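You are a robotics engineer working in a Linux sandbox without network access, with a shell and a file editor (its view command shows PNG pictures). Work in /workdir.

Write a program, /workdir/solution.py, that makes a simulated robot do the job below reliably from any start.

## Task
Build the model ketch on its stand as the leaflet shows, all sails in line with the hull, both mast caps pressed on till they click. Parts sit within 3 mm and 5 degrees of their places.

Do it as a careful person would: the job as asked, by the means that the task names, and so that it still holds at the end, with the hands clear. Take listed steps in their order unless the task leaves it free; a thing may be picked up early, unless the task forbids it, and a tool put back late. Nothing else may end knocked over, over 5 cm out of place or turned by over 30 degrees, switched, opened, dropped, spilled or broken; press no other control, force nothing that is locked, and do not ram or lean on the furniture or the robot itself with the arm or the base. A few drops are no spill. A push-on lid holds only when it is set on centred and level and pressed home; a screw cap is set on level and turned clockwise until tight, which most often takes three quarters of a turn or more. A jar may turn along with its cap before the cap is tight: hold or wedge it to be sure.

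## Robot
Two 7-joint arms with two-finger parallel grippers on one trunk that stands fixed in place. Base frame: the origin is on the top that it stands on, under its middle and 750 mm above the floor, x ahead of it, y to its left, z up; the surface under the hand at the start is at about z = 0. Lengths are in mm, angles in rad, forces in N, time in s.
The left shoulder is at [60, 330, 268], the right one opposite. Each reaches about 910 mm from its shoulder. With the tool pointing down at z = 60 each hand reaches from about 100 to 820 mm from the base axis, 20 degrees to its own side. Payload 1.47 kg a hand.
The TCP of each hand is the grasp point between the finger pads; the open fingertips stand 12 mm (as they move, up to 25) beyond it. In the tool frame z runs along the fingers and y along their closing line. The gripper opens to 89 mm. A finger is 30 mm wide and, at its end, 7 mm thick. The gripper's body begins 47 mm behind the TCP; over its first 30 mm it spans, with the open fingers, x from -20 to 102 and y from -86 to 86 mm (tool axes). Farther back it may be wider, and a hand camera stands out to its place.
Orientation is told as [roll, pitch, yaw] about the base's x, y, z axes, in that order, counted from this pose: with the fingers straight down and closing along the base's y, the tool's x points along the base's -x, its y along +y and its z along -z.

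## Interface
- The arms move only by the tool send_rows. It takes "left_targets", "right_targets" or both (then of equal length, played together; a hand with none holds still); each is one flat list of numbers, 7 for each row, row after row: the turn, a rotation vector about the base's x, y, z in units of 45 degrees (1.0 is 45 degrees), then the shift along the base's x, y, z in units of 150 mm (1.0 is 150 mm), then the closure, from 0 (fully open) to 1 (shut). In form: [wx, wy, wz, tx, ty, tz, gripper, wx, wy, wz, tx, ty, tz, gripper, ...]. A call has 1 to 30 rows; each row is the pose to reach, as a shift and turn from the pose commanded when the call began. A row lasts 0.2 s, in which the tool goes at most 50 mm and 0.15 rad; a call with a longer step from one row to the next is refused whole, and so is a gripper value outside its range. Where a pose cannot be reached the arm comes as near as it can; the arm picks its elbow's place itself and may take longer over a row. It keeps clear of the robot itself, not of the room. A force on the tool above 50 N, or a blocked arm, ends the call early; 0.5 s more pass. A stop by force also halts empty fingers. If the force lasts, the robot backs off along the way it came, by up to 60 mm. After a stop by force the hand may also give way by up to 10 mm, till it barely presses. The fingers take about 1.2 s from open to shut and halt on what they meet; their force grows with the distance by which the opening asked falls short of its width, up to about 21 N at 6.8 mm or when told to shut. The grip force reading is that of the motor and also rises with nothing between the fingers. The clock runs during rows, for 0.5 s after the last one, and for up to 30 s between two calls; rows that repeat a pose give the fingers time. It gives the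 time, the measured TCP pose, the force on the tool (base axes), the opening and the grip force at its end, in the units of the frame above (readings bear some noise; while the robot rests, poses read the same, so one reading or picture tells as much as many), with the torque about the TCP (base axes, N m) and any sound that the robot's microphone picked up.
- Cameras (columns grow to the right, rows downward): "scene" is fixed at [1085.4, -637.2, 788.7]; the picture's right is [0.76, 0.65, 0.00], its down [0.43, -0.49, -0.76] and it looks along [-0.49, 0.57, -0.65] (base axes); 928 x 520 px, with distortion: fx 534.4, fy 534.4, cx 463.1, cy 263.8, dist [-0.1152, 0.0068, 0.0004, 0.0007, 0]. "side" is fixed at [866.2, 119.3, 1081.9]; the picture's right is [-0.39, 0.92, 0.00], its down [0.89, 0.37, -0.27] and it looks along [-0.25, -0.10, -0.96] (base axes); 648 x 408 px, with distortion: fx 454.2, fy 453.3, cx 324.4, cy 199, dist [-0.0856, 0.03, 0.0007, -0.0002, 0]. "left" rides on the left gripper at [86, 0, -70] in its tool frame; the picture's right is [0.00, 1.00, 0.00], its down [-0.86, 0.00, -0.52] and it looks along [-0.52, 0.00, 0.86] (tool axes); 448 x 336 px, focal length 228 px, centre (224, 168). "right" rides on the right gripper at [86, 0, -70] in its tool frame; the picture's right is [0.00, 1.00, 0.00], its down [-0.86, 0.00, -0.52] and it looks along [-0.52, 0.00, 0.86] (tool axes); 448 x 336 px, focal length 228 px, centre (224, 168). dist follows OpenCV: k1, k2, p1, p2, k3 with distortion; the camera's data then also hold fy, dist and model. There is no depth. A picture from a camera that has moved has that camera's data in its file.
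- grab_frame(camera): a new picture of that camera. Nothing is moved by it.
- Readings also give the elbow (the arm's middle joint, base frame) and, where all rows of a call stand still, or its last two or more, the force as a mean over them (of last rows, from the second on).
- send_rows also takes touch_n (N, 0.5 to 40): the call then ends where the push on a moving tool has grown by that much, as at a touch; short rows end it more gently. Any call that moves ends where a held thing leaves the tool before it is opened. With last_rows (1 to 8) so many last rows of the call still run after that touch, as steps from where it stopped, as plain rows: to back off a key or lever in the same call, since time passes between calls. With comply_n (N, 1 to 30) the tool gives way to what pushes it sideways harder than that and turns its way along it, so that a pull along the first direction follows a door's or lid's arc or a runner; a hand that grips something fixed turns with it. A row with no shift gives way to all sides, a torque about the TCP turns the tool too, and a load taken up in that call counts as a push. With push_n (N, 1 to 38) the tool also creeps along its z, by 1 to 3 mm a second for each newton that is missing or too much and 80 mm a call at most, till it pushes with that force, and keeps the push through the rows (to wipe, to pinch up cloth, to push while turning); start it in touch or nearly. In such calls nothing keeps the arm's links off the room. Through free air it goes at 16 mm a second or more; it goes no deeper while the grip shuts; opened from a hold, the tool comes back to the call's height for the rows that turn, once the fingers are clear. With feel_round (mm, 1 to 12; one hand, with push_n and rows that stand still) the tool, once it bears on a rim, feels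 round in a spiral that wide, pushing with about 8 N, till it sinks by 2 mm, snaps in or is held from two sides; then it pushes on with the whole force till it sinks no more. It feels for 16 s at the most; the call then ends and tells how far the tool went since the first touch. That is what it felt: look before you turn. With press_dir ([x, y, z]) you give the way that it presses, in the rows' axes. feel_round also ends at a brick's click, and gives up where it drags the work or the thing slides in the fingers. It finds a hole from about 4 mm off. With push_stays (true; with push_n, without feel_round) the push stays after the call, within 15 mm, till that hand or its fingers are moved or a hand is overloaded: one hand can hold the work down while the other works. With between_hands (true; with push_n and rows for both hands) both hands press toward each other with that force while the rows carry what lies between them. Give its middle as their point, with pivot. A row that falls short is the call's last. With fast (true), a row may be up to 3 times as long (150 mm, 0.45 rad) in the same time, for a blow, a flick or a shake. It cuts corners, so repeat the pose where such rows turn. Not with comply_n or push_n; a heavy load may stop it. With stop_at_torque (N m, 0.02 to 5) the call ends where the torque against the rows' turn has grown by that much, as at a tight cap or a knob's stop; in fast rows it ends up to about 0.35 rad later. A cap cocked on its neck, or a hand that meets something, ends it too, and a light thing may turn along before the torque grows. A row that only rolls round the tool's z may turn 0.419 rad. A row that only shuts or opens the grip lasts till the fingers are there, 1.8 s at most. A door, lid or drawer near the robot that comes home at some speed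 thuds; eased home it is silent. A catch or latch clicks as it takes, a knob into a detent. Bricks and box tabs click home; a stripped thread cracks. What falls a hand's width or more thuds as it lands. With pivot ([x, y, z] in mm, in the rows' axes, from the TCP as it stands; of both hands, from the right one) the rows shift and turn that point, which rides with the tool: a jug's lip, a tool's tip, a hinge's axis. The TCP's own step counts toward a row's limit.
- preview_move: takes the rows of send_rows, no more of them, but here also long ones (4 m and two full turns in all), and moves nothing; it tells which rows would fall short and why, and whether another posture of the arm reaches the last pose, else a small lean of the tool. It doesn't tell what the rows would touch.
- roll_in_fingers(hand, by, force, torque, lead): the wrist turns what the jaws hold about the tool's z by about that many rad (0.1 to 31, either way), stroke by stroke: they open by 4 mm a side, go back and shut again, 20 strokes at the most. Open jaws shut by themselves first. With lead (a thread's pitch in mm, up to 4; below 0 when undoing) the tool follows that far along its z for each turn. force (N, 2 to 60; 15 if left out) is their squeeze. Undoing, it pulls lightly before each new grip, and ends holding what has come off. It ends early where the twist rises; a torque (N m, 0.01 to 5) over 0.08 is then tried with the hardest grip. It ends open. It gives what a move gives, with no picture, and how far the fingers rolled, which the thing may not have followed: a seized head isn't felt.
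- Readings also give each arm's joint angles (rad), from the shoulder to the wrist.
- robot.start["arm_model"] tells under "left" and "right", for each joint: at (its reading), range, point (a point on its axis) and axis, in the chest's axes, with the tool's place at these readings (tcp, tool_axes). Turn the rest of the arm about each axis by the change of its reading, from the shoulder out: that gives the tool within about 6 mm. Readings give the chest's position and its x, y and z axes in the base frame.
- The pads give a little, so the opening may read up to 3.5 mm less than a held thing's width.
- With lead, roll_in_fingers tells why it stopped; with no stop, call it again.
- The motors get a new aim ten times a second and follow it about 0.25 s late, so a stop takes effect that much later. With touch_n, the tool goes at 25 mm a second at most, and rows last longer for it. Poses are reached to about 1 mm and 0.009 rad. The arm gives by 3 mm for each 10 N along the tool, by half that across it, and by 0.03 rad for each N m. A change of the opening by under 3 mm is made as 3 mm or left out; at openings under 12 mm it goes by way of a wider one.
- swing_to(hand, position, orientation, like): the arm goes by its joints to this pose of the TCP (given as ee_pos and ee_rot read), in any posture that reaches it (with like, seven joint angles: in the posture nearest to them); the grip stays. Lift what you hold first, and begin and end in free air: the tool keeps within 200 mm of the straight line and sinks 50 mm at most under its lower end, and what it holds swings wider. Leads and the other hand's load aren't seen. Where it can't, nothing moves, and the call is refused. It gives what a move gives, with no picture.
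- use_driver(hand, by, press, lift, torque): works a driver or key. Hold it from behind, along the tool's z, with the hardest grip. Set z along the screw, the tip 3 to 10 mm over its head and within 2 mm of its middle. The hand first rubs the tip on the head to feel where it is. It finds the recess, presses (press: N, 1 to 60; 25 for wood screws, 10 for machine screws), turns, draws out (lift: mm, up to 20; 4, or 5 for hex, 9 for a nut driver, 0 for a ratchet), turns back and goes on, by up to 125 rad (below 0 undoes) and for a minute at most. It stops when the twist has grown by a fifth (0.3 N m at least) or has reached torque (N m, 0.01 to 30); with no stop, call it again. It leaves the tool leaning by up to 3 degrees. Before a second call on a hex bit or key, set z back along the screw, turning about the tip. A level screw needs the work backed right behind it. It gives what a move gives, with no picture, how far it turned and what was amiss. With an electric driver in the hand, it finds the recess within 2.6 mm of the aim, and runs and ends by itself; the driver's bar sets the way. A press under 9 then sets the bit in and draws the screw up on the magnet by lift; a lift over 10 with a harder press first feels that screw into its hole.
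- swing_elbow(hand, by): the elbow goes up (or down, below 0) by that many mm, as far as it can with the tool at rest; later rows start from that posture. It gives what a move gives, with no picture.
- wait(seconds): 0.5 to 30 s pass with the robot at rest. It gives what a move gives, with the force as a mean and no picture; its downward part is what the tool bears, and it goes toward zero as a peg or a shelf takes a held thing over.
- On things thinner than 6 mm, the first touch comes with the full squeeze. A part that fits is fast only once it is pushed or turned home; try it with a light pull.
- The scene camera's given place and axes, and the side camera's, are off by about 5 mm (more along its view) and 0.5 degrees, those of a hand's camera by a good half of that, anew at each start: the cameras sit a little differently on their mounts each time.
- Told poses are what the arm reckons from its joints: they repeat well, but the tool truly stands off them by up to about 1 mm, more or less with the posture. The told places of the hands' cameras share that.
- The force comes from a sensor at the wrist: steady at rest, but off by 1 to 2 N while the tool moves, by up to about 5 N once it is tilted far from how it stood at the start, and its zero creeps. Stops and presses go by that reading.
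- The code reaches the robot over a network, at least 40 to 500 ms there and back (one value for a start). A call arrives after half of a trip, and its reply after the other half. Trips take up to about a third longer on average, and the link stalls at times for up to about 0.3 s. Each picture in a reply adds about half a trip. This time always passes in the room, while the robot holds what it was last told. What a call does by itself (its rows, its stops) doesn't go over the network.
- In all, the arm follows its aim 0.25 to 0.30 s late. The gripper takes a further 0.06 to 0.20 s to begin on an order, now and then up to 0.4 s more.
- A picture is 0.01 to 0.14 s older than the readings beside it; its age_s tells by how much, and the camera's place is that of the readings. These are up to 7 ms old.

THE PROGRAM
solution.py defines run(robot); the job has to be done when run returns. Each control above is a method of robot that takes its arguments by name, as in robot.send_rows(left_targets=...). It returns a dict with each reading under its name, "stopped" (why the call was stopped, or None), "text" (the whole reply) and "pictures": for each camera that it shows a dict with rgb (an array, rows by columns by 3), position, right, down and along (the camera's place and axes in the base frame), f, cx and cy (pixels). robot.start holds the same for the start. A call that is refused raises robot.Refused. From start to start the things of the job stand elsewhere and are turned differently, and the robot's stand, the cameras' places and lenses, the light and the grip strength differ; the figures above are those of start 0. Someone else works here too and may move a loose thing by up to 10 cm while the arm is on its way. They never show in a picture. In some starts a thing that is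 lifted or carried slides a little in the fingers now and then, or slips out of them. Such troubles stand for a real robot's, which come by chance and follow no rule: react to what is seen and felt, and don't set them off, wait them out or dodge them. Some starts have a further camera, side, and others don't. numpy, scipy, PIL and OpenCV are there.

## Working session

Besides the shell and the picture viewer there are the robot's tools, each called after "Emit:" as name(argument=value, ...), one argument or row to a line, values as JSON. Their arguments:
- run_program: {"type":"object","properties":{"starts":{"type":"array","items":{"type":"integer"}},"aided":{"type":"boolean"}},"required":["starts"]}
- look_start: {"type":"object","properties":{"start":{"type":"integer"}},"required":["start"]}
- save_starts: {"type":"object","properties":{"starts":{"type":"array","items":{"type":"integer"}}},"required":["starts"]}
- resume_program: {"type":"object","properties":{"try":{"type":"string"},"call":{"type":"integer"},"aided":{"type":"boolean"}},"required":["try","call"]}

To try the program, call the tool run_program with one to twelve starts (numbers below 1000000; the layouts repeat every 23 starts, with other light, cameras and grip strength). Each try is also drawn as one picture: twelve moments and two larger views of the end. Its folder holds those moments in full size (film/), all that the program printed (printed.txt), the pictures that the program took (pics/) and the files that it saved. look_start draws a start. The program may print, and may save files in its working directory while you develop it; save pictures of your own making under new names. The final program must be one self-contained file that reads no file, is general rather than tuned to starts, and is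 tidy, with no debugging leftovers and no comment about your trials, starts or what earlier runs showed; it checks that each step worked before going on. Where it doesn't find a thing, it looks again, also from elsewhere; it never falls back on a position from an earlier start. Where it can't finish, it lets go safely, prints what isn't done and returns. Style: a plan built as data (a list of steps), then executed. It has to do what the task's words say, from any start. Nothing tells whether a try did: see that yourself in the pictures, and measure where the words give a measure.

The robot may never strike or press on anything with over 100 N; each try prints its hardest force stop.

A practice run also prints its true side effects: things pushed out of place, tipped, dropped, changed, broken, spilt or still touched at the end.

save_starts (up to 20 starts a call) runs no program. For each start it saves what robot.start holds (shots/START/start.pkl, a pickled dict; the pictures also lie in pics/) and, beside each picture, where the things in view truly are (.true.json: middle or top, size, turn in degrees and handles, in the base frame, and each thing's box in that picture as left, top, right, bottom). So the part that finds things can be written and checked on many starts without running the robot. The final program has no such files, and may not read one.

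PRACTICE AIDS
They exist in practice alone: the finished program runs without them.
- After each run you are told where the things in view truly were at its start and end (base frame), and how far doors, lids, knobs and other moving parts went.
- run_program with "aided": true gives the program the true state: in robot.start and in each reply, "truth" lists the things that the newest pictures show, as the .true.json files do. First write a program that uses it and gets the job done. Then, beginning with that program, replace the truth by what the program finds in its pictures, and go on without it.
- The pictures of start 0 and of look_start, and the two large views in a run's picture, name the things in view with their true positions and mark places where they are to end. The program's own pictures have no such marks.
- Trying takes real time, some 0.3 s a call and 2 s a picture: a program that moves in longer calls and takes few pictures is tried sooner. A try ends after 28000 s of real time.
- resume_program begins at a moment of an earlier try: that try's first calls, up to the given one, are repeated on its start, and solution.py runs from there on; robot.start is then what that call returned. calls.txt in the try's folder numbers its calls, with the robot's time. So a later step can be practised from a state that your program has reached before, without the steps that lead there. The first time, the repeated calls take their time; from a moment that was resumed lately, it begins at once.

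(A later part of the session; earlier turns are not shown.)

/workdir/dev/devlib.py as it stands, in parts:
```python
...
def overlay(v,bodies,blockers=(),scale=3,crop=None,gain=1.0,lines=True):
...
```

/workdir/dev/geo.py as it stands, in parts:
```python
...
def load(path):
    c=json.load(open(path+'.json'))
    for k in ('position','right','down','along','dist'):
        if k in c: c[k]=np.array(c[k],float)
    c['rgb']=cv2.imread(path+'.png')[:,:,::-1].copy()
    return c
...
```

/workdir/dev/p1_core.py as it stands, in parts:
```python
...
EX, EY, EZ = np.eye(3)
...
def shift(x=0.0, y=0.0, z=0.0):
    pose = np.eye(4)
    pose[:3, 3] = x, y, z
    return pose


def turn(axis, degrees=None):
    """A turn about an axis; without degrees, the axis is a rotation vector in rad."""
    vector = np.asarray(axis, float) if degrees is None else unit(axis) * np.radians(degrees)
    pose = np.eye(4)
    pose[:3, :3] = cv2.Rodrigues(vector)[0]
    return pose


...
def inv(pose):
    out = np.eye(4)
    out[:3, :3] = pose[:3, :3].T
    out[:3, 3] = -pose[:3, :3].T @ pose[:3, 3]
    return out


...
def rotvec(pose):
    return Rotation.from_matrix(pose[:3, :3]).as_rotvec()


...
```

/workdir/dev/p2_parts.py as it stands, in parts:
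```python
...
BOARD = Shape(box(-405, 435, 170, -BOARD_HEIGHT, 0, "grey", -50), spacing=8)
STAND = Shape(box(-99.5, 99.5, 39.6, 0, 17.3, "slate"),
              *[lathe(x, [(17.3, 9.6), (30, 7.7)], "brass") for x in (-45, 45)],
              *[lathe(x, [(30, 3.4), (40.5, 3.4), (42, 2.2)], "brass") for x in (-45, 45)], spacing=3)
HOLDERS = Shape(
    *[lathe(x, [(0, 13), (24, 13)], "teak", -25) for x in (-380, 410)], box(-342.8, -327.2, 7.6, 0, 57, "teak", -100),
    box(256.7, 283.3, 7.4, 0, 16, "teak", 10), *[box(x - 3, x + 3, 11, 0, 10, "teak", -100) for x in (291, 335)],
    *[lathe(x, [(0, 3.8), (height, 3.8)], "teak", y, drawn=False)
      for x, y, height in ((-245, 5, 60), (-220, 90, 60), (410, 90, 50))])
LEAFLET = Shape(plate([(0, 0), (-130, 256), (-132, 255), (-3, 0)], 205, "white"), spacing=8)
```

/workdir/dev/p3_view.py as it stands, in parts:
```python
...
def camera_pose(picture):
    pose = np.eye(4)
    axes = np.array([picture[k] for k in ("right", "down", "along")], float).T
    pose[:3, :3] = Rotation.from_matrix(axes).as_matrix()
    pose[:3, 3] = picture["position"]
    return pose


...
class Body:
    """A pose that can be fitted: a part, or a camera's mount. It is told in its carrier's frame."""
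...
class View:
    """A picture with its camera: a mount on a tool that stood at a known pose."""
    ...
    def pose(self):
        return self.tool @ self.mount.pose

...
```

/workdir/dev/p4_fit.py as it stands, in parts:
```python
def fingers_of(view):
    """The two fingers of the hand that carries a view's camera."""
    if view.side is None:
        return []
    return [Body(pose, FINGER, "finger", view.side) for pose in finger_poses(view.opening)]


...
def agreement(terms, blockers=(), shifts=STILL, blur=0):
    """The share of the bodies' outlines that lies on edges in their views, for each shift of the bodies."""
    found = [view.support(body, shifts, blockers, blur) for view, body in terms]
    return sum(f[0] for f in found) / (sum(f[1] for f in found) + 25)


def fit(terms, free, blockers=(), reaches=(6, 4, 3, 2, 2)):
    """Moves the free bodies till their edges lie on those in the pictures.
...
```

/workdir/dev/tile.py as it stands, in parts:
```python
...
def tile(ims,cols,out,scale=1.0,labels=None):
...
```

```bash
cd /workdir; cat dev/p8_job.py; cat dev/d1.py dev/x.py dev/b.sh dev/devlib.py dev/t4.py dev/tile.py
```

```text
# ---------------------------------------------------------------- the job

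@dataclass
class Step:
    """A part, what it goes onto, and where on that."""
    part: str
    kind: str
    parent: str
    seat: tuple


PLAN = [
    Step("red hull", "red hull", "stand", (0, 0, 30)),
    Step("blue hull", "blue hull", "red hull", (0, 0, 47)),
    Step("rudder", "rudder", "blue hull", (-143, 0, -2)),
    Step("bowsprit", "bowsprit", "blue hull", (120, 0, 4.2)),
    Step("cask", "cask", "blue hull", (-29, 0, 0)),
    Step("hatch", "hatch", "blue hull", (76, 0, 0)),
    Step("dinghy", "dinghy", "blue hull", (13, 0, 0)),
    Step("cabin", "cabin", "blue hull", (-62, 0, 0)),
    Step("lifebuoy", "lifebuoy", "cabin", (0, 0, 19.4)),
    Step("short mast", "short mast", "blue hull", (-95, 0, 0)),
    Step("long mast", "long mast", "blue hull", (50, 0, 0)),
    Step("small sail", "small sail", "short mast", (0, 0, 24)),
    Step("large sail", "large sail", "long mast", (0, 0, 24)),
    Step("topsail", "topsail", "long mast", (0, 0, 118)),
    Step("foresail", "foresail", "blue hull", (103, 0, 0)),
    Step("main cap", "cap", "long mast", (0, 0, 184)),
    Step("mizzen cap", "cap", "short mast", (0, 0, 108)),
]

RESTING = (3, 3, 0.7, 1, 1, 3)  # how far a part that stands somewhere may be off, in mm and degrees
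HELD = (0.8, 0.3, 0.6, 0.8, 1.0, 0.8)
SEEN = 0.3  # the agreement from which a part counts as seen


@dataclass(eq=False)
class Part(Body):
    kind: Kind = None
    parent: Body = None
    seat: np.ndarray = None
    built: bool = False


def middle_of(body):
    return apply(body.pose, body.shape.middle)


class Job:
    def __init__(self, robot):
        self.robot = robot
        self.arms = [Arm(robot, side) for side in ("left", "right")]
        self.views = [arm.view(robot.start["pictures"][arm.side]) for arm in self.arms]
        self.stand, self.board, self.holders, self.leaflet = (
            Body(None, shape, name) for shape, name in
            ((STAND, "stand"), (BOARD, "board"), (HOLDERS, "holders"), (LEAFLET, "leaflet")))
        self.parts = {}
        for step in PLAN:
            kind = KINDS[step.kind]
            self.parts[step.part] = Part(None, kind.shape, step.part, kind=kind, seat=shift(*step.seat),
                                         parent=self.parts.get(step.parent, self.stand))

    # ---- what is where

    def bodies(self, *but):
        """All that stands in a known place."""
        known = [self.stand, self.holders, self.leaflet, *self.parts.values()]
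        return [b for b in known if b.pose is not None and b.carrier is None and b not in but]

    def room(self, arm, *but):
        return Room(self.board.pose, self.bodies(*but) + [Body(self.home(other), PALM) for other in self.arms if other is not arm])

    def goal(self, part):
        """Where a part belongs. On a mast it follows the mast's lean, but stays in line with the hull."""
        pose = part.parent.pose
        if part.parent is not self.stand and part.parent.kind.symmetry == ROUND:
            keel = part.parent.parent.pose
            pose = shift(*pose[:3, 3] - keel[:3, 3]) @ about(keel[:3, 3], align(keel[:3, 2], pose[:3, 2])) @ keel
        return pose @ part.seat

    def error(self, part):
        """How far a part is from its place, in mm and degrees."""
        goal, count = self.goal(part), part.kind.symmetry
        distance = np.linalg.norm(middle_of(part) - apply(goal, part.shape.middle))
        if count == ROUND:
            return distance, angle(part.pose[:3, 2], goal[:3, 2])
        return distance, min(gap(part.pose, goal @ turn(EZ, 360 * k / count))[1] for k in range(count))

    # ---- moving and looking

    @staticmethod
    def home(arm):
        side = np.sign(arm.shoulder[1])
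        return shift(390, 420 * side, 340) @ turn(EZ, 90 * side) @ TOOL_DOWN

    def move(self, arm, goal, opening=None):
        """Brings a hand to a pose by a free way, once the other one is out of the way."""
        for other in self.arms:
            if other is not arm and gap(other.pose, self.home(other))[0] > 20:
                self.travel(other, self.home(other))
        self.travel(arm, goal, opening)

    def travel(self, arm, goal, opening=None):
        room = self.room(arm)
        wide = arm.opening if opening is None else max(opening, arm.opening)
        legs = route(arm, goal, room, wide)
        if legs is None:
            raise Setback("no free way")
        for k, poses in enumerate(legs):
            if opening is not None and k == len(legs) // 2:
                arm.closure = closure_for(opening)
            stopped = arm.follow(poses[1:-1:2] + poses[-1:])
            if stopped:
                raise Setback(f"stopped on the way: {stopped}")
        if gap(arm.pose, goal)[0] > 3 and (arm.follow([goal]) or gap(arm.pose, goal)[0] > 3):
            raise Setback("the arm falls short")

    def look(self, arm):
        self.views.append(arm.look())
        return self.views[-1]

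    def look_at(self, body, distance, earlier=(), arms=None):
        """Takes a picture of a body from a free place with a clear view, away from the earlier views."""
        target, blockers, found = middle_of(body), self.bodies(body), []
        sample = body.shape.skin[0][::max(1, len(body.shape.skin[0]) // 40)]
        for arm in arms or self.arms:
            poses, costs = viewpoints(arm, target, distance, [view.pose[:3, 3] for view in earlier])
            costs += 2 * any(gap(other.pose, self.home(other))[0] > 20 for other in self.arms if other is not arm)
            room, best = self.room(arm), np.inf
            for k in np.argsort(costs):
                if costs[k] >= best:
                    break
                if room.hand_clearance(poses[k], FULL_OPENING) >= 12 and room.arm_clearance(arm.shoulder, poses[k:k + 1]) > 10:
                    eye = (poses[k] @ arm.mount.pose)[:3, 3]
                    cost = costs[k] + 8 * obscured(eye, apply(body.pose, sample), blockers).mean()
                    found.append((cost, arm, poses[k]))
                    best = min(best, cost)
        if not found:
            raise Setback(f"no view of the {body.name}")
        _, arm, pose = min(found, key=first)
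        self.move(arm, pose, 80)
        return self.look(arm)

    def inspect(self, body, count=2, arms=None):
        views = []
        for _ in range(count):
            views.append(self.look_at(body, 135 + 0.8 * body.shape.radius, views, arms))
        return views

    # ---- getting ready

    def get_ready(self):
        for arm in self.arms:
            side = np.sign(arm.shoulder[1])
            arm.follow([shift(z=max(0, 330 - arm.pose[2, 3])) @ arm.pose])
            arm.follow(leg(arm.shoulder, arm.pose, self.home(arm), arm.wind)[0])
        for arm in self.arms:
            side = np.sign(arm.shoulder[1])
            for x, y, yaw, pitch, opening in ((560, 330, 180, 20, 30), (600, 80, 180, 20, 60), (500, 120, 90, 0, FULL_OPENING)):
                arm.closure = closure_for(opening)
                pose = shift(x, y * side - 70, 290) @ turn(EZ, yaw * side) @ turn(EY, pitch) @ TOOL_DOWN
                arm.follow(leg(arm.shoulder, arm.pose, pose, arm.wind)[0])
                self.look(arm)
            arm.follow(leg(arm.shoulder, arm.pose, self.home(arm), arm.wind)[0])
            self.fit_fingers(arm)
        self.find_tray()
        self.calibrate()
        self.find_parts()

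    def fit_fingers(self, arm):
        """Corrects the camera's place on the hand by where it sees the fingers."""
        terms = [(view, finger) for view in self.views if view.side == arm.side for finger in fingers_of(view)]
        for reach, step, blur in ((8, 1.0, 1.5), (1.6, 0.4, 0)):
            shifts = grid([reach] * 3, step)
            arm.mount.pose = shift(*-shifts[agreement(terms, (), shifts, blur).argmax()]) @ arm.mount.pose
        fit(terms, {arm.mount: (2, 2, 2, 0.3, 0.3, 0.3)}, reaches=(3, 2, 2))

    def calibrate(self):
        """Fits both cameras' mounts and the tray together, from views all round the stand."""
        close = [view for arm in self.arms[::-1] for view in self.inspect(self.stand, 3, [arm])]
        terms = [(view, finger) for view in self.views for finger in fingers_of(view)] + [(view, self.stand) for view in self.views]
        free = {self.stand: (2, 2, 1, 0.05, 0.05, 0.5), **{arm.mount: (1, 1, 1, 0.35, 0.35, 0.35) for arm in self.arms}}
        fit(terms, free, self.bodies(), (5, 4, 3, 2, 2))
        self.board.pose = self.holders.pose = self.stand.pose

    # ---- one part

    def locate(self, part):
        """Looks closely at a part and fits it; searches for it if it is not where it was."""
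        views = self.inspect(part)
        score = track(part, views, self.bodies(part), RESTING, (6, 6, 0), [(0, 0, a) for a in (-8, 0, 8)])
        note(f"  located {part.name} {score:.2f}", part)
        if score < SEEN:
            self.search(part, views)
        return views

    def choose(self, part):
        kind, goal, best = part.kind, self.goal(part), None
        for arm in sorted(self.arms, key=lambda arm: np.linalg.norm(arm.shoulder - part.pose[:3, 3])):
            best = plan_transfer(arm, self.room(arm, part), kind, part.pose, kind.draw + 20, goal,
                                 drawing(kind, goal, kind.entry + 12), best.cost if best else 25) or best
        if best is None:
            raise Setback("no grasp serves")
        return best

    def take(self, part, transfer, views):
        arm, pinch = transfer.arm, transfer.pinch
        part.pose = part.pose @ transfer.first
        self.move(arm, part.pose @ transfer.grasp @ shift(z=-BACK_OFF), transfer.opening)
        if abs(arm.opening - transfer.opening) > 2:
            arm.grip(transfer.opening)
        hover = self.look(arm)
        blockers = self.bodies(part)
        track(part, [hover], blockers, (1, 1, 0.5, 0.5, 0.5, 0.7), (3, 3, 0))
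        score = agreement([(hover, part)], blockers)[0]
        note(f"  hover {score:.2f}", part)
        if score < SEEN:
            raise Setback("it is no longer there")
        tool = part.pose @ transfer.grasp
        arm.follow([tool @ shift(z=-finger_tip(pinch.width) - 20)])
        if arm.follow([tool], touch_n=5) and gap(arm.pose, tool)[0] > 2:
            arm.follow([tool @ shift(z=-BACK_OFF)])
            raise Setback("the fingers met something")
        around = self.look(arm)
        fit([(hover, part), (around, part)], {part: (1, 1, 1, 0.5, 0.5, 0.7)}, blockers, (3, 2, 2))
        note("  around", part)
        arm.grip(0)
        note(f"  gripped {arm.opening} force {arm.force}")
        if abs(arm.opening - pinch.width) > 2.5 + 0.05 * pinch.width:
            arm.grip(transfer.opening)
            arm.follow([tool @ shift(z=-BACK_OFF)])
            raise Setback("the grip missed")
        held = inv(arm.pose) @ part.pose
        point, across = apply(held, pinch.point), held[:3, :3] @ pinch.across
        if len(part.kind.skews) == 1:
            held = about(point, align(across, EY * np.sign(across[1]))) @ held
        part.pose, part.carrier, arm.held = shift(y=-point[1]) @ held, arm.side, part
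        arm.follow([shift(z=part.kind.draw + 20) @ arm.pose], step=12)
        self.check_hold(arm, [self.look(arm)])

    def check_hold(self, arm, views):
        part = arm.held
        before = part.pose
        score = track(part, views, (), HELD, (8, 0, 8), [(0, a, 0) for a in (-8, 0, 8)])
        d = part.pose @ inv(before)
        note(f"  held {score:.2f} opening {arm.opening} moved {(middle_of(part) - apply(before, part.shape.middle)).round(1)} {np.degrees(rotvec(d)).round(1)} force {arm.force}")

    def fit_seat(self, part, views):
        parent = part.parent
        before = parent.pose
        spread = (1, 1, 0.7, 0.3, 0.3, 0.3)
        fit([(view, parent) for view in views], {parent: spread}, [*self.bodies(parent), part], (4, 3, 2, 2))
        note(f"  seat {agreement([(views[-1], parent)], [*self.bodies(parent), part])[0]:.2f} moved {(middle_of(parent) - apply(before, parent.shape.middle)).round(1)} {np.degrees(rotvec(parent.pose @ inv(before))).round(1)}")

    def put(self, arm, like):
        part, kind = arm.held, arm.held.kind

        def tool(back, aside=(0, 0, 0)):
            goal = self.goal(part) @ like
            return shift(*drawing(kind, goal, back) + aside) @ goal @ inv(part.pose)

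        def short():
            way = drawing(kind, self.goal(part), 1)
            return (arm.pose - tool(0))[:3, 3] @ way

        self.move(arm, tool(kind.entry + 12))
        views = [self.look(arm)]
        self.check_hold(arm, views)
        self.fit_seat(part, views)
        arm.follow([tool(kind.entry + 3)])
        arm.follow([tool(kind.entry + 3)])
        free = arm.force
        for attempt in range(6):
            stopped = arm.follow([tool(-1.5)], touch_n=5)
            push = arm.force - free
            note(f"  in: short {short():.1f} push {push.round(1)} torque {arm.reply[arm.side + '_torque']} off {(arm.pose - tool(short()))[:3, 3].round(1)} {bool(stopped)} {arm.reply.get('sound', '')}")
            if short() < 1.2:
                break
        views = [self.look(arm)]
        self.check_hold(arm, views)
        self.fit_seat(part, views)
        arm.grip(max(14, arm.opening + 9))
        part.pose, part.carrier, arm.held = arm.pose @ part.pose, None, None
        arm.follow([arm.pose @ shift(z=-BACK_OFF)], step=15)

    def verify(self, part):
        views = self.inspect(part)
        fit([(view, part.parent) for view in views], {part.parent: (1, 1, 1, 0.5, 0.5, 0.5)}, self.bodies(), (4, 3, 2, 2))
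        score = track(part, views, self.bodies(part), (1.5, 1.5, 1.5, 2, 2, 2), (4, 4, 4))
        d = inv(self.goal(part)) @ part.pose
        note(f"  placed {score:.2f} error {np.round(self.error(part), 1)} rel {d[:3, 3].round(1)}", part)

    def build(self, step):
        part = self.parts[step.part]
        views = self.locate(part)
        transfer = self.choose(part)
        tool = part.pose @ transfer.first @ transfer.grasp
        note(f"  plan {transfer.arm.side} cost {transfer.cost:.1f} tilt {angle(tool[:3, 2], -EZ):.0f} grasp {transfer.grasp[:3, 3].round(1)} z {transfer.grasp[:3, 2].round(2)} x {transfer.grasp[:3, 0].round(2)} open {transfer.opening}")
        self.take(part, transfer, views)
        self.put(transfer.arm, transfer.last)
        self.verify(part)
        part.built = True


# ======== development harness
import pickle, time, os, traceback
DEV=dict(truth={},meta=[],t0=time.time(),job=None,calls=0)
TN={"red hull":"red lower hull","blue hull":"blue upper hull","cask":"water cask","hatch":"fore hatch","cabin":"deck cabin","main cap":"mast cap","mizzen cap":"mast cap"}
def note(text,part=None):
    extra=''
    if part is not None and part.pose is not None and part.carrier is None:
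        extra=' at %s hd %.1f tilt %.1f'%(middle_of(part).round(1),heading(part.pose),angle(part.pose[:3,2],EZ))
        t=DEV['truth'].get(TN.get(part.name,part.name))
        if t: extra+=' TRUE %s %s %s'%(t['centre'],t['yaw'],t['tilt'])
    print('[%d c%d v%d]'%(time.time()-DEV['t0'],DEV['calls'],len(DEV['meta'])),text+extra,flush=True)
class Spy:
    def __init__(s,robot): s.r=robot;s.start=robot.start;s.Refused=robot.Refused;s.see(robot.start)
    def see(s,r):
        for t in r.get('truth',[]) or []:
            if 'centre' in t: DEV['truth'][t['name']]=t
    def __getattr__(s,n):
        f=getattr(s.r,n)
        def call(**k):
            r=f(**k);DEV['calls']+=1;s.see(r)
            for key in r:
                if 'sound' in key or 'heard' in key: print('   SOUND',key,r[key])
            return r
        return call
def state(job):
    return dict(arms=[(a.mount.pose.copy(),a.told_mount,a.shoulder,a.closure) for a in job.arms],
        bodies={b.name:(None if b.pose is None else b.pose.copy(),b.carrier,getattr(b,'built',False)) for b in [job.stand,job.board,job.holders,job.leaflet,*job.parts.values()]})
_look=Arm.look
def look(self):
    picture=self.robot.grab_frame(camera=self.side)["pictures"][self.side]
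    DEV['meta'].append(dict(side=self.side,open=self.opening,cam={k:(cv2.imencode('.png',v)[1] if k=='rgb' else v) for k,v in picture.items()},state=state(DEV['job']),truth=dict(DEV['truth'])))
    return self.view(picture)
Arm.look=look
def truth_pose(part):
    t=DEV['truth'][TN.get(part.name,part.name)]
    R=turn(EZ,t['yaw'])
    if part.kind is KINDS['cap']: R=R@LYING
    return shift(*t['centre'])@R@shift(*-part.shape.middle)
def dev_tray(self):
    m=DEV['truth']['long mast']['centre']
    self.stand.pose=self.board.pose=self.holders.pose=shift(round((m[0]+25)/50)*50-50,round((m[1]-395)/50)*50-15,11)@turn(EZ,90)
    self.leaflet.pose=shift(self.stand.pose[0,3]-160,self.stand.pose[1,3],0)
def dev_parts(self):
    for p in self.parts.values():
        if p.kind.holder is not None and p.name!='bowsprit': p.pose=self.stand.pose@p.kind.holder
        elif p.name=='bowsprit':
            t=DEV['truth']['bowsprit'];p.pose=shift(*t['centre'])@turn(EZ,t['yaw']+180)@shift(*-p.shape.middle)
        elif p.name!='mizzen cap' and TN.get(p.name,p.name) in DEV['truth']: p.pose=truth_pose(p)
def dev_search(self,part,views):
    note('  SEARCH by truth'); part.pose=truth_pose(part)
    track(part,self.inspect(part),self.bodies(part),RESTING,(6,6,0))
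def run(robot):
    robot=Spy(robot);states={}
    try:
        if RESUME:
            S=pickle.load(open('/workdir/runs/%s/states.pkl'%RESUME[0],'rb'))[RESUME[1]]
            st=pickle.load(open('/workdir/shots/0/start.pkl','rb'))
            robot.start={**st,**robot.start,'pictures':st['pictures']}
        job=DEV['job']=Job(robot)
        if RESUME:
            job.views=[]
            for a,s in zip(job.arms,S['arms']): a.mount.pose,a.told_mount,a.shoulder,a.closure=s
            for a in job.arms: a.read(robot.wait(seconds=.5))
            for b in [job.stand,job.board,job.holders,job.leaflet,*job.parts.values()]: b.pose,b.carrier,b.built=S['bodies'][b.name]
            DEV['calls']=S['calls']+2
        else: job.get_ready()
        note('ready %s %s'%(job.stand.pose[:3,3].round(1),[(a.mount.pose-a.told_mount)[:3,3].round(1) for a in job.arms]))
        for step in PLAN:
            if job.parts[step.part].built: continue
            if step.part==STOP: break
            job.arms[0].read(robot.wait(seconds=.5))
            states[step.part]=dict(state(job),calls=DEV['calls']);pickle.dump(states,open('states.pkl','wb'))
            note('== '+step.part)
            job.build(step)
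    except Exception: traceback.print_exc(); print(traceback.format_exc()[-900:])
    pickle.dump(DEV['meta'],open('meta.pkl','wb'))
Job.find_tray=dev_tray;Job.find_parts=dev_parts;Job.search=dev_search
RESUME=None;STOP='main cap'
#!/bin/bash
cd /workdir/dev; ./mk.sh p[1-8]_*.py d1.py x.py
import pickle,sys,os,json
import numpy as np
np.set_printoptions(precision=2,suppress=True,linewidth=170)
from tile import tile
G={}
for f in ('p1_core.py','p2_parts.py','p3_view.py','p4_fit.py','p5_arm.py','p6_plan.py','p7_find.py','p8_job.py'):
    f=os.path.join(os.path.dirname(os.path.abspath(__file__)),f)
    if os.path.exists(f): exec(compile(open(f).read(),f,'exec'),globals())
def tool_of(e):
    T=np.eye(4);T[:3,:3]=e['R'];T[:3,3]=e['p'];return T@TOOL_DOWN
def load_log(path):
    L=pickle.load(open(path,'rb')); M={};told={}
    for side in ('left','right'):
        ms=[inv(tool_of(e))@camera_pose(e['cam']) for e in L if e['side']==side]
        if not ms: continue
        m=np.eye(4);m[:3,3]=np.median([x[:3,3] for x in ms],0);m[:3,:3]=Rotation.from_matrix([x[:3,:3] for x in ms]).mean().as_matrix()
        told[side]=m;M[side]=Body(m.copy())
    V=[View(e['cam'],M[e['side']],camera_pose(e['cam'])@inv(told[e['side']]),e['side'],e.get('open',88.8)) for e in L]
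    return L,V,M
def overlay(v,bodies,blockers=(),scale=3,crop=None,gain=1.0,lines=True):
    im=cv2.resize(np.clip(v.rgb[:,:,::-1]*float(gain),0,255).astype(np.uint8),None,fx=scale,fy=scale,interpolation=cv2.INTER_CUBIC)
    allp=[]
    for b in bodies:
        idx,px,n,l=v.edges(b,list(blockers)+list(bodies))
        allp.append(px)
        if lines:
          for p in (px+.5)*scale-.5:
            cv2.circle(im,(int(round(p[0])),int(round(p[1]))),1 if scale>2 else 0,(255,0,255) if b.name=='finger' else (255,255,0),-1)
    if crop:
        p=allp[0]; c=(p.min(0)+p.max(0))/2 if len(p) else v.centre
        w,h=crop; x=int(np.clip(c[0]-w/2,0,v.size[0]-w));y=int(np.clip(c[1]-h/2,0,v.size[1]-h))
        im=im[int(y*scale):int((y+h)*scale),int(x*scale):int((x+w)*scale)]
    return im
def ortho(v,T,x0,x1,y0,y1,s=5,grid=10,gain=1.0):
    "picture rectified on plane z=0 of frame T; x right, y up"
    X,Y=np.meshgrid(np.arange(x0,x1,1/s),np.arange(y1,y0,-1/s))
    P=apply(T,np.stack([X,Y,0*X],-1))
    px=v.project(P).astype(np.float32)
    im=cv2.remap(np.clip(v.rgb[:,:,::-1]*float(gain),0,255).astype(np.uint8),px[...,0],px[...,1],cv2.INTER_CUBIC)
    o=im.copy()
    for x in range(int(np.ceil(x0/grid))*grid,int(x1),grid):
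        cv2.line(o,(int((x-x0)*s),0),(int((x-x0)*s),im.shape[0]),(255,255,0),1)
        if x%(2*grid)==0: cv2.putText(im,str(x),(int((x-x0)*s)+1,10),0,.38,(0,255,0),1)
    for y in range(int(np.ceil(y0/grid))*grid,int(y1),grid):
        cv2.line(o,(0,int((y1-y)*s)),(im.shape[1],int((y1-y)*s)),(255,255,0),1)
        if y%(2*grid)==0: cv2.putText(im,str(y),(0,int((y1-y)*s)-1),0,.38,(0,255,0),1)
    return cv2.addWeighted(im,.7,o,.3,0)
from devlib import *
import time,glob
exec(open('d1.py').read())
for s in map(int,sys.argv[1:]):
    class R:
        start=pickle.load(open(f'../shots/{s}/start.pkl','rb'))
    job=Job(R());DEV['truth']={}
    for f in glob.glob(f'../shots/{s}/pics/*.true.json'):
        for t in json.load(open(f))['things']: DEV['truth'][t['name']]=t
    dev_tray(job);dev_parts(job);out=[];t0=time.time()
    for step in PLAN[:-1]:
        p=job.parts[step.part]
        if p.pose is None: out.append(p.name[:5]+':?')
        else:
          c=apply(p.pose,p.shape.corners);p.pose=shift(z=max(0,(ground(job.board.pose,c)-c[:,2]).max()))@p.pose if p.kind.holder is None else p.pose
          try:
            tr=job.choose(p); out.append('%s:%s%.0f'%(p.name[:5],tr.arm.side[0].upper(),tr.cost))
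          except Setback: out.append(p.name[:5]+':XX')
        p.pose=job.goal(p)
    print(s,job.stand.pose[:2,3],' '.join(out),'%.0fs'%(time.time()-t0),flush=True)
import sys,cv2,numpy as np
def tile(ims,cols,out,scale=1.0,labels=None):
    ims=[cv2.imread(i) if isinstance(i,str) else i for i in ims]
    if scale!=1: ims=[cv2.resize(i,None,fx=scale,fy=scale,interpolation=cv2.INTER_CUBIC if scale>1 else cv2.INTER_AREA) for i in ims]
    h=max(i.shape[0] for i in ims);w=max(i.shape[1] for i in ims)
    rows=(len(ims)+cols-1)//cols
    o=np.zeros((h*rows,w*cols,3),np.uint8)
    for k,i in enumerate(ims):
        i=np.ascontiguousarray(i)
        if labels: cv2.putText(i,str(labels[k]),(3,14),0,.5,(0,255,0),1)
        o[k//cols*h:k//cols*h+i.shape[0],k%cols*w:k%cols*w+i.shape[1]]=i
    cv2.imwrite(out,o)
if __name__=='__main__':
    import os
    f=sys.argv[3:]
    tile(f,int(sys.argv[1]),'/workdir/v/a.png',float(sys.argv[2]),[os.path.basename(x)[:-4] for x in f])
```

```bash
cd /workdir; ls shots/20/pics runs/011_start20 runs/011_start20/pics | head -60; python dev/tile.py 2 0.75 shots/20/pics/*scene.png shots/4/pics/*scene.png shots/9/pics/*scene.png shots/5/pics/*scene.png
```

```text
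runs/011_start20:
calls.txt
film
film.png
meta.pkl
pics
printed.txt
solution.py
states.pkl

runs/011_start20/pics:
000_left.json
000_left.png
000_right.json
000_right.png
000_scene.json
000_scene.png
000_side.json
000_side.png
010_left.json
010_left.png
013_left.json
013_left.png
016_left.json
016_left.png
021_right.json
021_right.png
023_right.json
023_right.png
026_right.json
026_right.png
030_right.json
030_right.png
033_right.json
033_right.png
035_right.json
035_right.png
041_left.json
041_left.png
044_left.json
044_left.png
046_left.json
046_left.png
052_right.json
052_right.png
055_right.json
055_right.png
057_right.json
057_right.png
060_right.json
060_right.png
064_right.json
064_right.png
068_right.json
068_right.png
073_right.json
073_right.png
077_right.json
077_right.png
080_right.json
```

View /workdir/v/a.png

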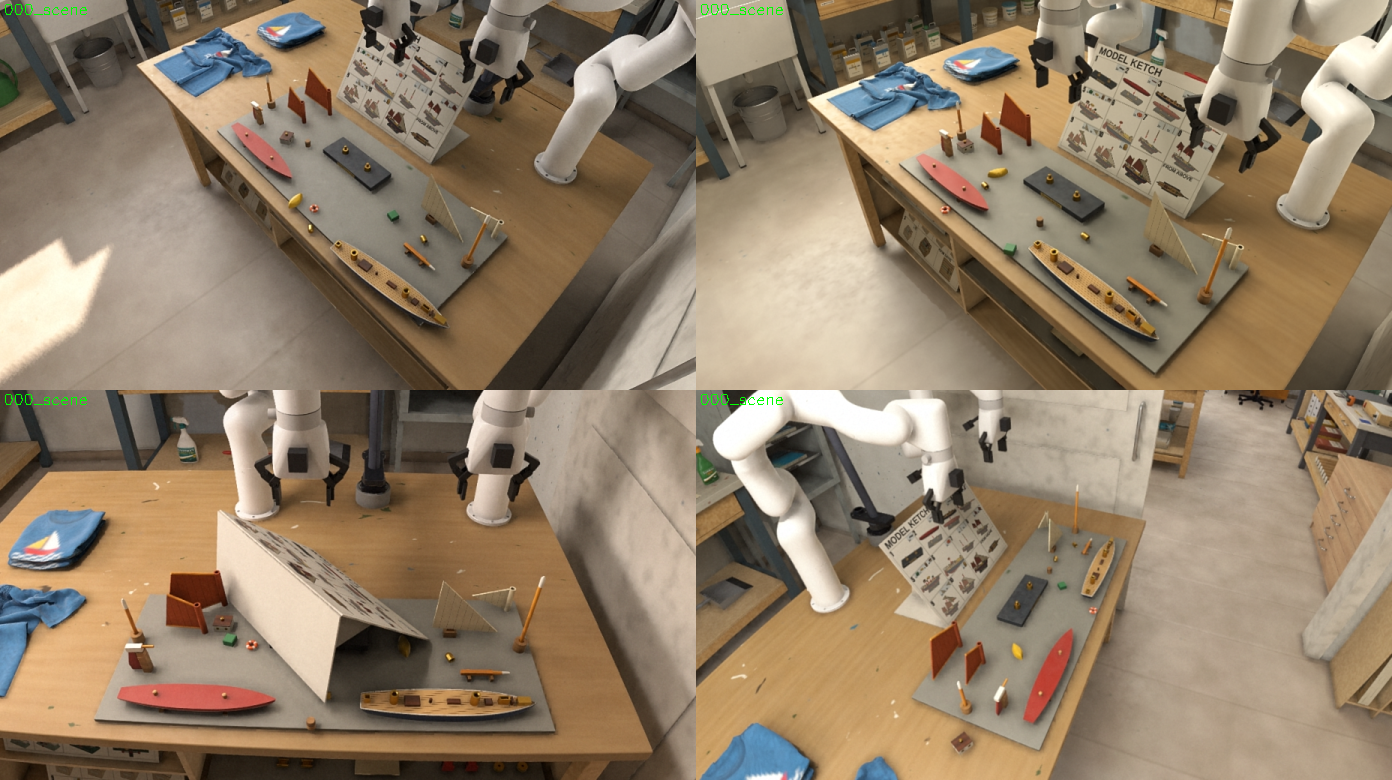

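```bash
cd /workdir/dev; cat >> devlib.py <<'E'
def load_meta(run):
    import glob
    path=glob.glob('/workdir/runs/%s*/meta.pkl'%run)[0]
    L=pickle.load(open(path,'rb'));V=[]
    for e in L:
        cam=dict(e['cam']);cam['rgb']=cv2.imdecode(cam['rgb'],1)
        k=('left','right').index(e['side']);a=e['state']['arms'][k]
        V.append(View(cam,Body(a[0].copy()),camera_pose(cam)@inv(a[1]),e['side'],e['open']))
    return L,V
E
cat > t5.py <<'E'
from devlib import *
L,V=load_meta('011')
st=L[-1]['state']
for v in V: v.mount.pose=st['arms'][('left','right').index(v.side)][0]
B=st['bodies']
print(B['stand'][0],B['leaflet'][0])
bs=[Body(B['stand'][0],STAND),Body(B['stand'][0],BOARD),Body(B['stand'][0],HOLDERS),Body(B['leaflet'][0],LEAFLET)]
tile([overlay(v,bs+fingers_of(v),scale=1) for v in V[:12]],4,'/workdir/v/a.png',1,list(range(12)))
E
python t5.py; cat ../runs/011_start20/printed.txt | head -30
```

```text
[[  0.01  -1.     0.   499.47]
 [  1.     0.01  -0.   -65.48]
 [  0.     0.     1.     8.04]
 [  0.     0.     0.     1.  ]] [[  1.   0.   0. 340.]
 [  0.   1.   0. -65.]
 [  0.   0.   1.   0.]
 [  0.   0.   0.   1.]]
[43 c33 v12] ready [499.9 -65.6   8.9] [array([-1.6,  1.4,  3.1]), array([1. , 2.3, 1.5])]
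[44 c34 v12] == red hull
[53 c40 v14]   located red hull 0.84 at [ 674.7 -278.9   25.2] hd 89.8 tilt 0.8 TRUE [675.0, -280.0, 28.0] 90.0 0
[53 c40 v14]   plan right cost 0.0 tilt 1 grasp [ 0.   0.  27.9] z [ 0.  0. -1.] x [-1.  0.  0.] open 72
[54 c42 v15]   hover 0.87 at [ 674.3 -278.9   24.1] hd 89.9 tilt 0.2 TRUE [675.0, -280.0, 28.0] 90.0 0
[56 c45 v16]   around at [ 674.2 -279.2   24.2] hd 89.8 tilt 0.3 TRUE [675.0, -280.0, 28.0] 90.0 0
[57 c46 v16]   gripped 53.6 force [ 0.2 -0.1  0.3]
[59 c48 v17]   held 0.84 opening 53.6 moved [-0.1 -0.   0.5] [ 0.2  0.1 -0.1] force [ 0.1 -0.2 -1.2]
[62 c52 v18]   held 0.84 opening 53.6 moved [ 0. -0.  0.] [0.2 0.  0. ] force [ 0.4 -0.4 -0.9]
[62 c52 v18]   seat 0.55 moved [-0.  0.  0.] [0. 0. 0.]
[64 c55 v18]   in: short -0.5 push [1.3 1.7 1. ] torque [0.03, 0.02, 0.03] off [-0.6 -0.1  0. ] False 
[65 c56 v19]   held 0.84 opening 53.6 moved [ 0.   0.  -0.2] [-0. -0. -0.] force [1.3 1.3 0.2]
[65 c56 v19]   seat 0.76 moved [-0.4  0.  -0.9] [ 0.3  0.  -0.1]
[71 c62 v21]   placed 0.83 error [1.  0.3] rel [-0.5  0.9 -0.2] at [499.6 -60.1  55.2] hd 89.8 tilt 1.1 TRUE [500.0, -60.0, 58.0] 90.0 0
[71 c63 v21] == blue hull
Traceback (most recent call last):
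  File "solution.py", line 1339, in run
    job.build(step)
    ~~~~~~~~~^^^^^^
  File "solution.py", line 1256, in build
    views = self.locate(part)
  File "solution.py", line 1151, in locate
    views = self.inspect(part)
  File "solution.py", line 1108, in inspect
    views.append(self.look_at(body, 135 + 0.8 * body.shape.radius, views, arms))
                 ~~~~~~~~~~~~^^^^^^^^^^^^^^^^^^^^^^^^^^^^^^^^^^^^^^^^^^^^^^^^^^
  File "solution.py", line 1102, in look_at
    self.move(arm, pose, 80)
    ~~~~~~~~~^^^^^^^^^^^^^^^
  File "solution.py", line 1062, in move
```

View /workdir/v/a.png

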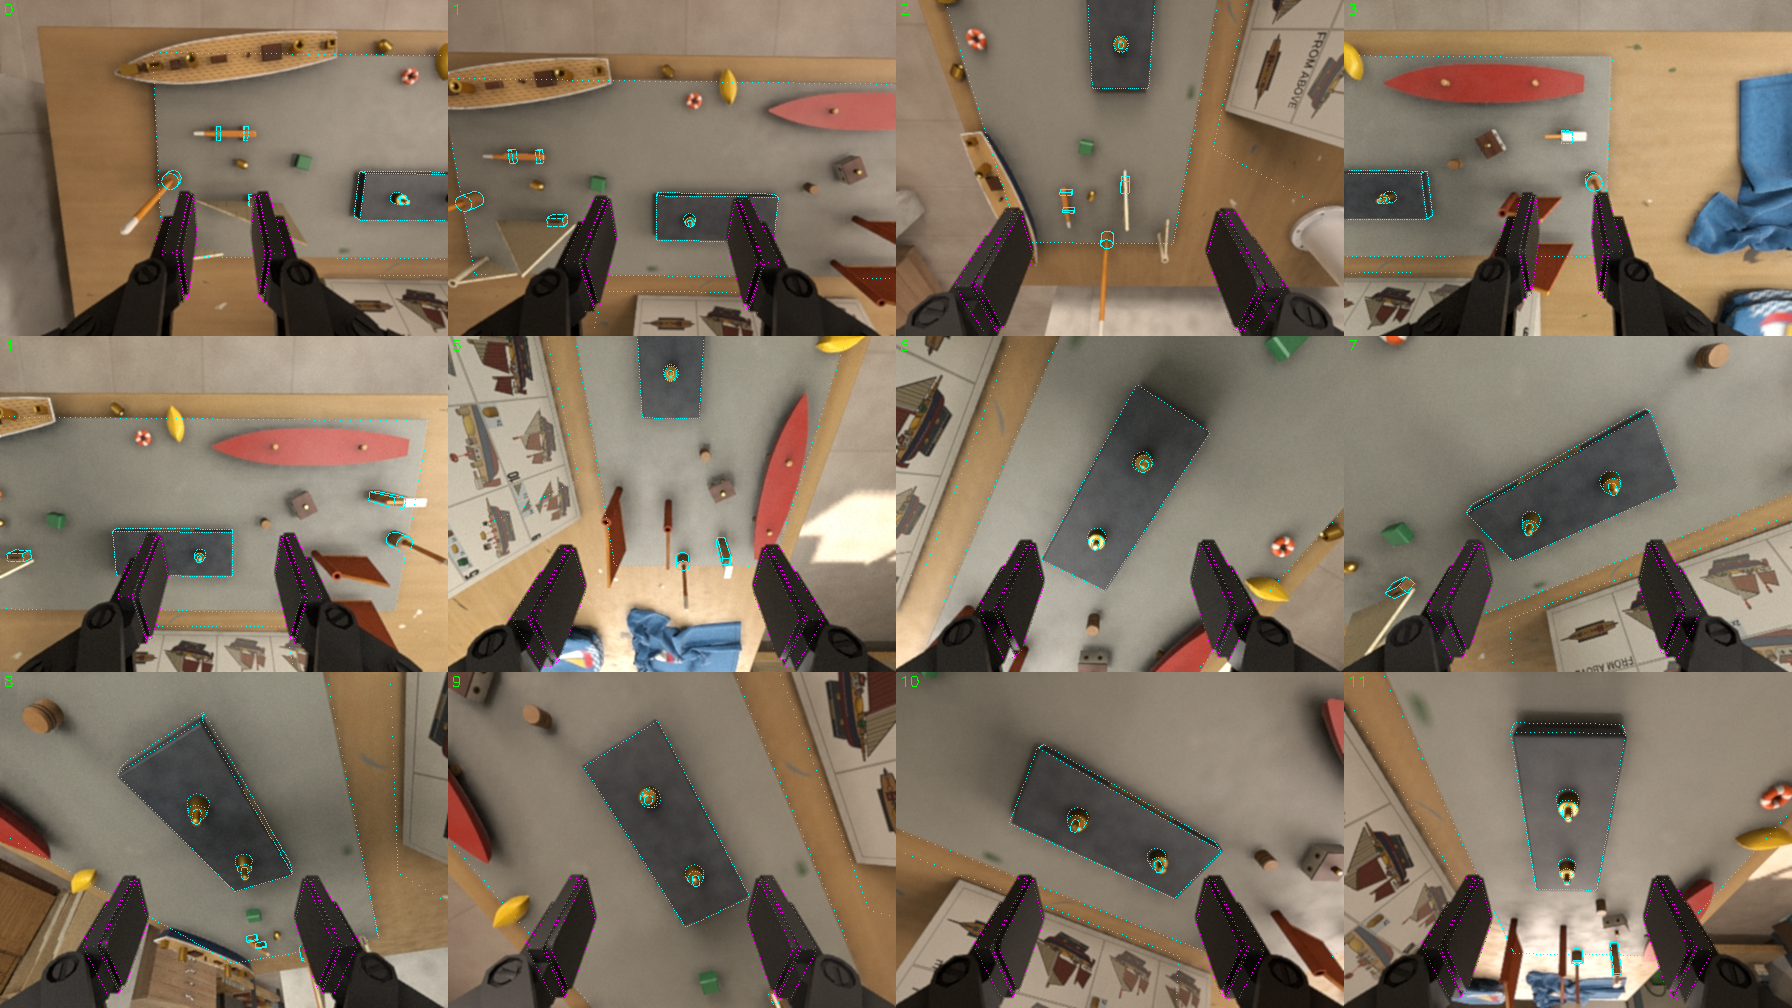

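```bash
cd /workdir/dev; cat > t6.py <<'E'
from devlib import *
import glob
for s in (0,1,2,3,20,23,24,28,29,33):
    T={}
    for f in glob.glob(f'../shots/{s}/pics/*.true.json'):
        for t in json.load(open(f))['things']: T[t['name']]=t
    print(s,[T[n]['centre'] for n in ('long mast','red lower hull') if n in T])
L,V=load_meta('011')
V=V[:12]
st=L[12]['state'];M={s:Body(st['arms'][k][0].copy()) for k,s in enumerate(('left','right'))};told={s:st['arms'][k][1] for k,s in enumerate(('left','right'))}
for v in V: v.mount=M[v.side]
stand=Body(st['bodies']['stand'][0].copy(),STAND,'stand')
ft=[(v,f) for v in V for f in fingers_of(v)];stt=[(v,stand) for v in V]
def rep(t): print(t,stand.pose[:3,3],[np.r_[(M[s].pose-told[s])[:3,3],np.degrees(rotvec(M[s].pose@inv(told[s])))] for s in M],'fing',[agreement([t for t in ft if t[0].side==s])[0] for s in M],'stand',agreement(stt)[0])
rep('as run')
for s in M: M[s].pose=told[s].copy()
stand.pose=shift(500,-65,11)@turn(EZ,90)
fit(stt,{stand:(2,2,.01,.01,.01,.5),**{m:(3,3,3,.4,.4,.4) for m in M.values()}},(),(8,6,5,4,3,2,2));rep('stand only z fixed')
fit(stt,{stand:(2,2,3,.01,.01,.5),**{m:(3,3,3,.4,.4,.4) for m in M.values()}},(),(3,2,2));rep('stand only z free')
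fit(stt+ft,{stand:(2,2,3,.01,.01,.5),**{m:(3,3,3,.4,.4,.4) for m in M.values()}},(),(3,2,2));rep('with fingers z free')
E
python t6.py
```

```text
0 [[525.0, 345.0, 109.0], [675.0, -280.0, 28.0]]
1 [[575.0, 345.0, 109.0], [725.0, -280.0, 28.0]]
2 [[525.0, 245.0, 109.0], [675.0, -380.0, 28.0]]
3 [[575.0, 245.0, 109.0], [725.0, -380.0, 28.0]]
20 [[525.0, 345.0, 109.0], [675.0, -280.0, 28.0]]
23 [[525.0, 345.0, 109.0], [675.0, -280.0, 28.0]]
24 [[575.0, 345.0, 109.0], [725.0, -280.0, 28.0]]
28 [[675.0, 295.0, 109.0], [825.0, -330.0, 28.0]]
29 [[475.0, 295.0, 109.0], [625.0, -330.0, 28.0]]
33 [[625.0, 345.0, 109.0], [775.0, -280.0, 28.0]]
as run [499.95 -65.59   8.93] [array([-1.57,  1.39,  3.08,  0.36,  0.08, -0.06]), array([ 1.03,  2.35,  1.47,  0.11, -0.13,  0.13])] fing [np.float64(0.4158967281040136), np.float64(0.38883245573161385)] stand 0.5630430812379973
stand only z fixed [500.08 -66.53  11.  ] [array([-1.53, -0.47,  1.43,  0.11,  0.04, -0.42]), array([ 2.38,  0.56, -3.6 , -0.19,  0.09, -0.06])] fing [np.float64(0.15916156939248052), np.float64(0.2214693812536123)] stand 0.6173341033413811
stand only z free [500.12 -66.66  11.54] [array([-1.53, -0.37,  0.52,  0.14,  0.09, -0.44]), array([ 2.17,  0.43, -4.53, -0.2 ,  0.18, -0.08])] fing [np.float64(0.1694259042079419), np.float64(0.18771766129729314)] stand 0.6196041096027594
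with fingers z free [500.15 -66.79  10.94] [array([-1.81,  0.56,  0.39,  0.28,  0.18, -0.36]), array([ 2.6 ,  0.74, -3.97, -0.14,  0.12, -0.06])] fing [np.float64(0.3530367025694972), np.float64(0.23746293082503758)] stand 0.6097316821295184
```

```bash
cd /workdir/dev; python - <<'E'
import json,glob
for s in (0,1,2,3,20,23,24):
    j=json.load(open(f'../shots/{s}/pics/000_right.json'));k=json.load(open(f'../shots/{s}/pics/000_left.json'));print(s,{a:j[a] for a in j if a not in('position','right','down','along')},k['f'],k['cx'])
E
cat >> t6.py <<'E'
for s in M: M[s].pose=told[s].copy()
stand.pose=shift(500,-65,11)@turn(EZ,90)
fit(stt,{stand:(2,2,.01,.01,.01,.5),**{m:(3,3,3,.4,.4,.4) for m in M.values()}},(),(8,6,5,4,3,2,2))
ims=[]
for k in (0,2,3,5):
    v=V[k];im=overlay(v,fingers_of(v),scale=3,gain=2.0)
    ims.append(im[3*170:, 3*(224-150):3*(224+150)])
tile(ims,2,'/workdir/v/a.png',1)
E
python t6.py >/dev/null
```

```text
0 {'f': 228.1, 'cx': 224.0, 'cy': 168.0, 'age_s': 0.032} 228.1 224.0
1 {'f': 228.1, 'cx': 224.0, 'cy': 168.0, 'age_s': 0.022} 228.1 224.0
2 {'f': 228.1, 'cx': 224.0, 'cy': 168.0, 'age_s': 0.037} 228.1 224.0
3 {'f': 228.1, 'cx': 224.0, 'cy': 168.0, 'age_s': 0.079} 228.1 224.0
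20 {'f': 228.1, 'cx': 224.0, 'cy': 168.0, 'age_s': 0.115} 228.1 224.0
23 {'f': 228.1, 'cx': 224.0, 'cy': 168.0, 'age_s': 0.046} 228.1 224.0
24 {'f': 228.1, 'cx': 224.0, 'cy': 168.0, 'age_s': 0.027} 228.1 224.0
```

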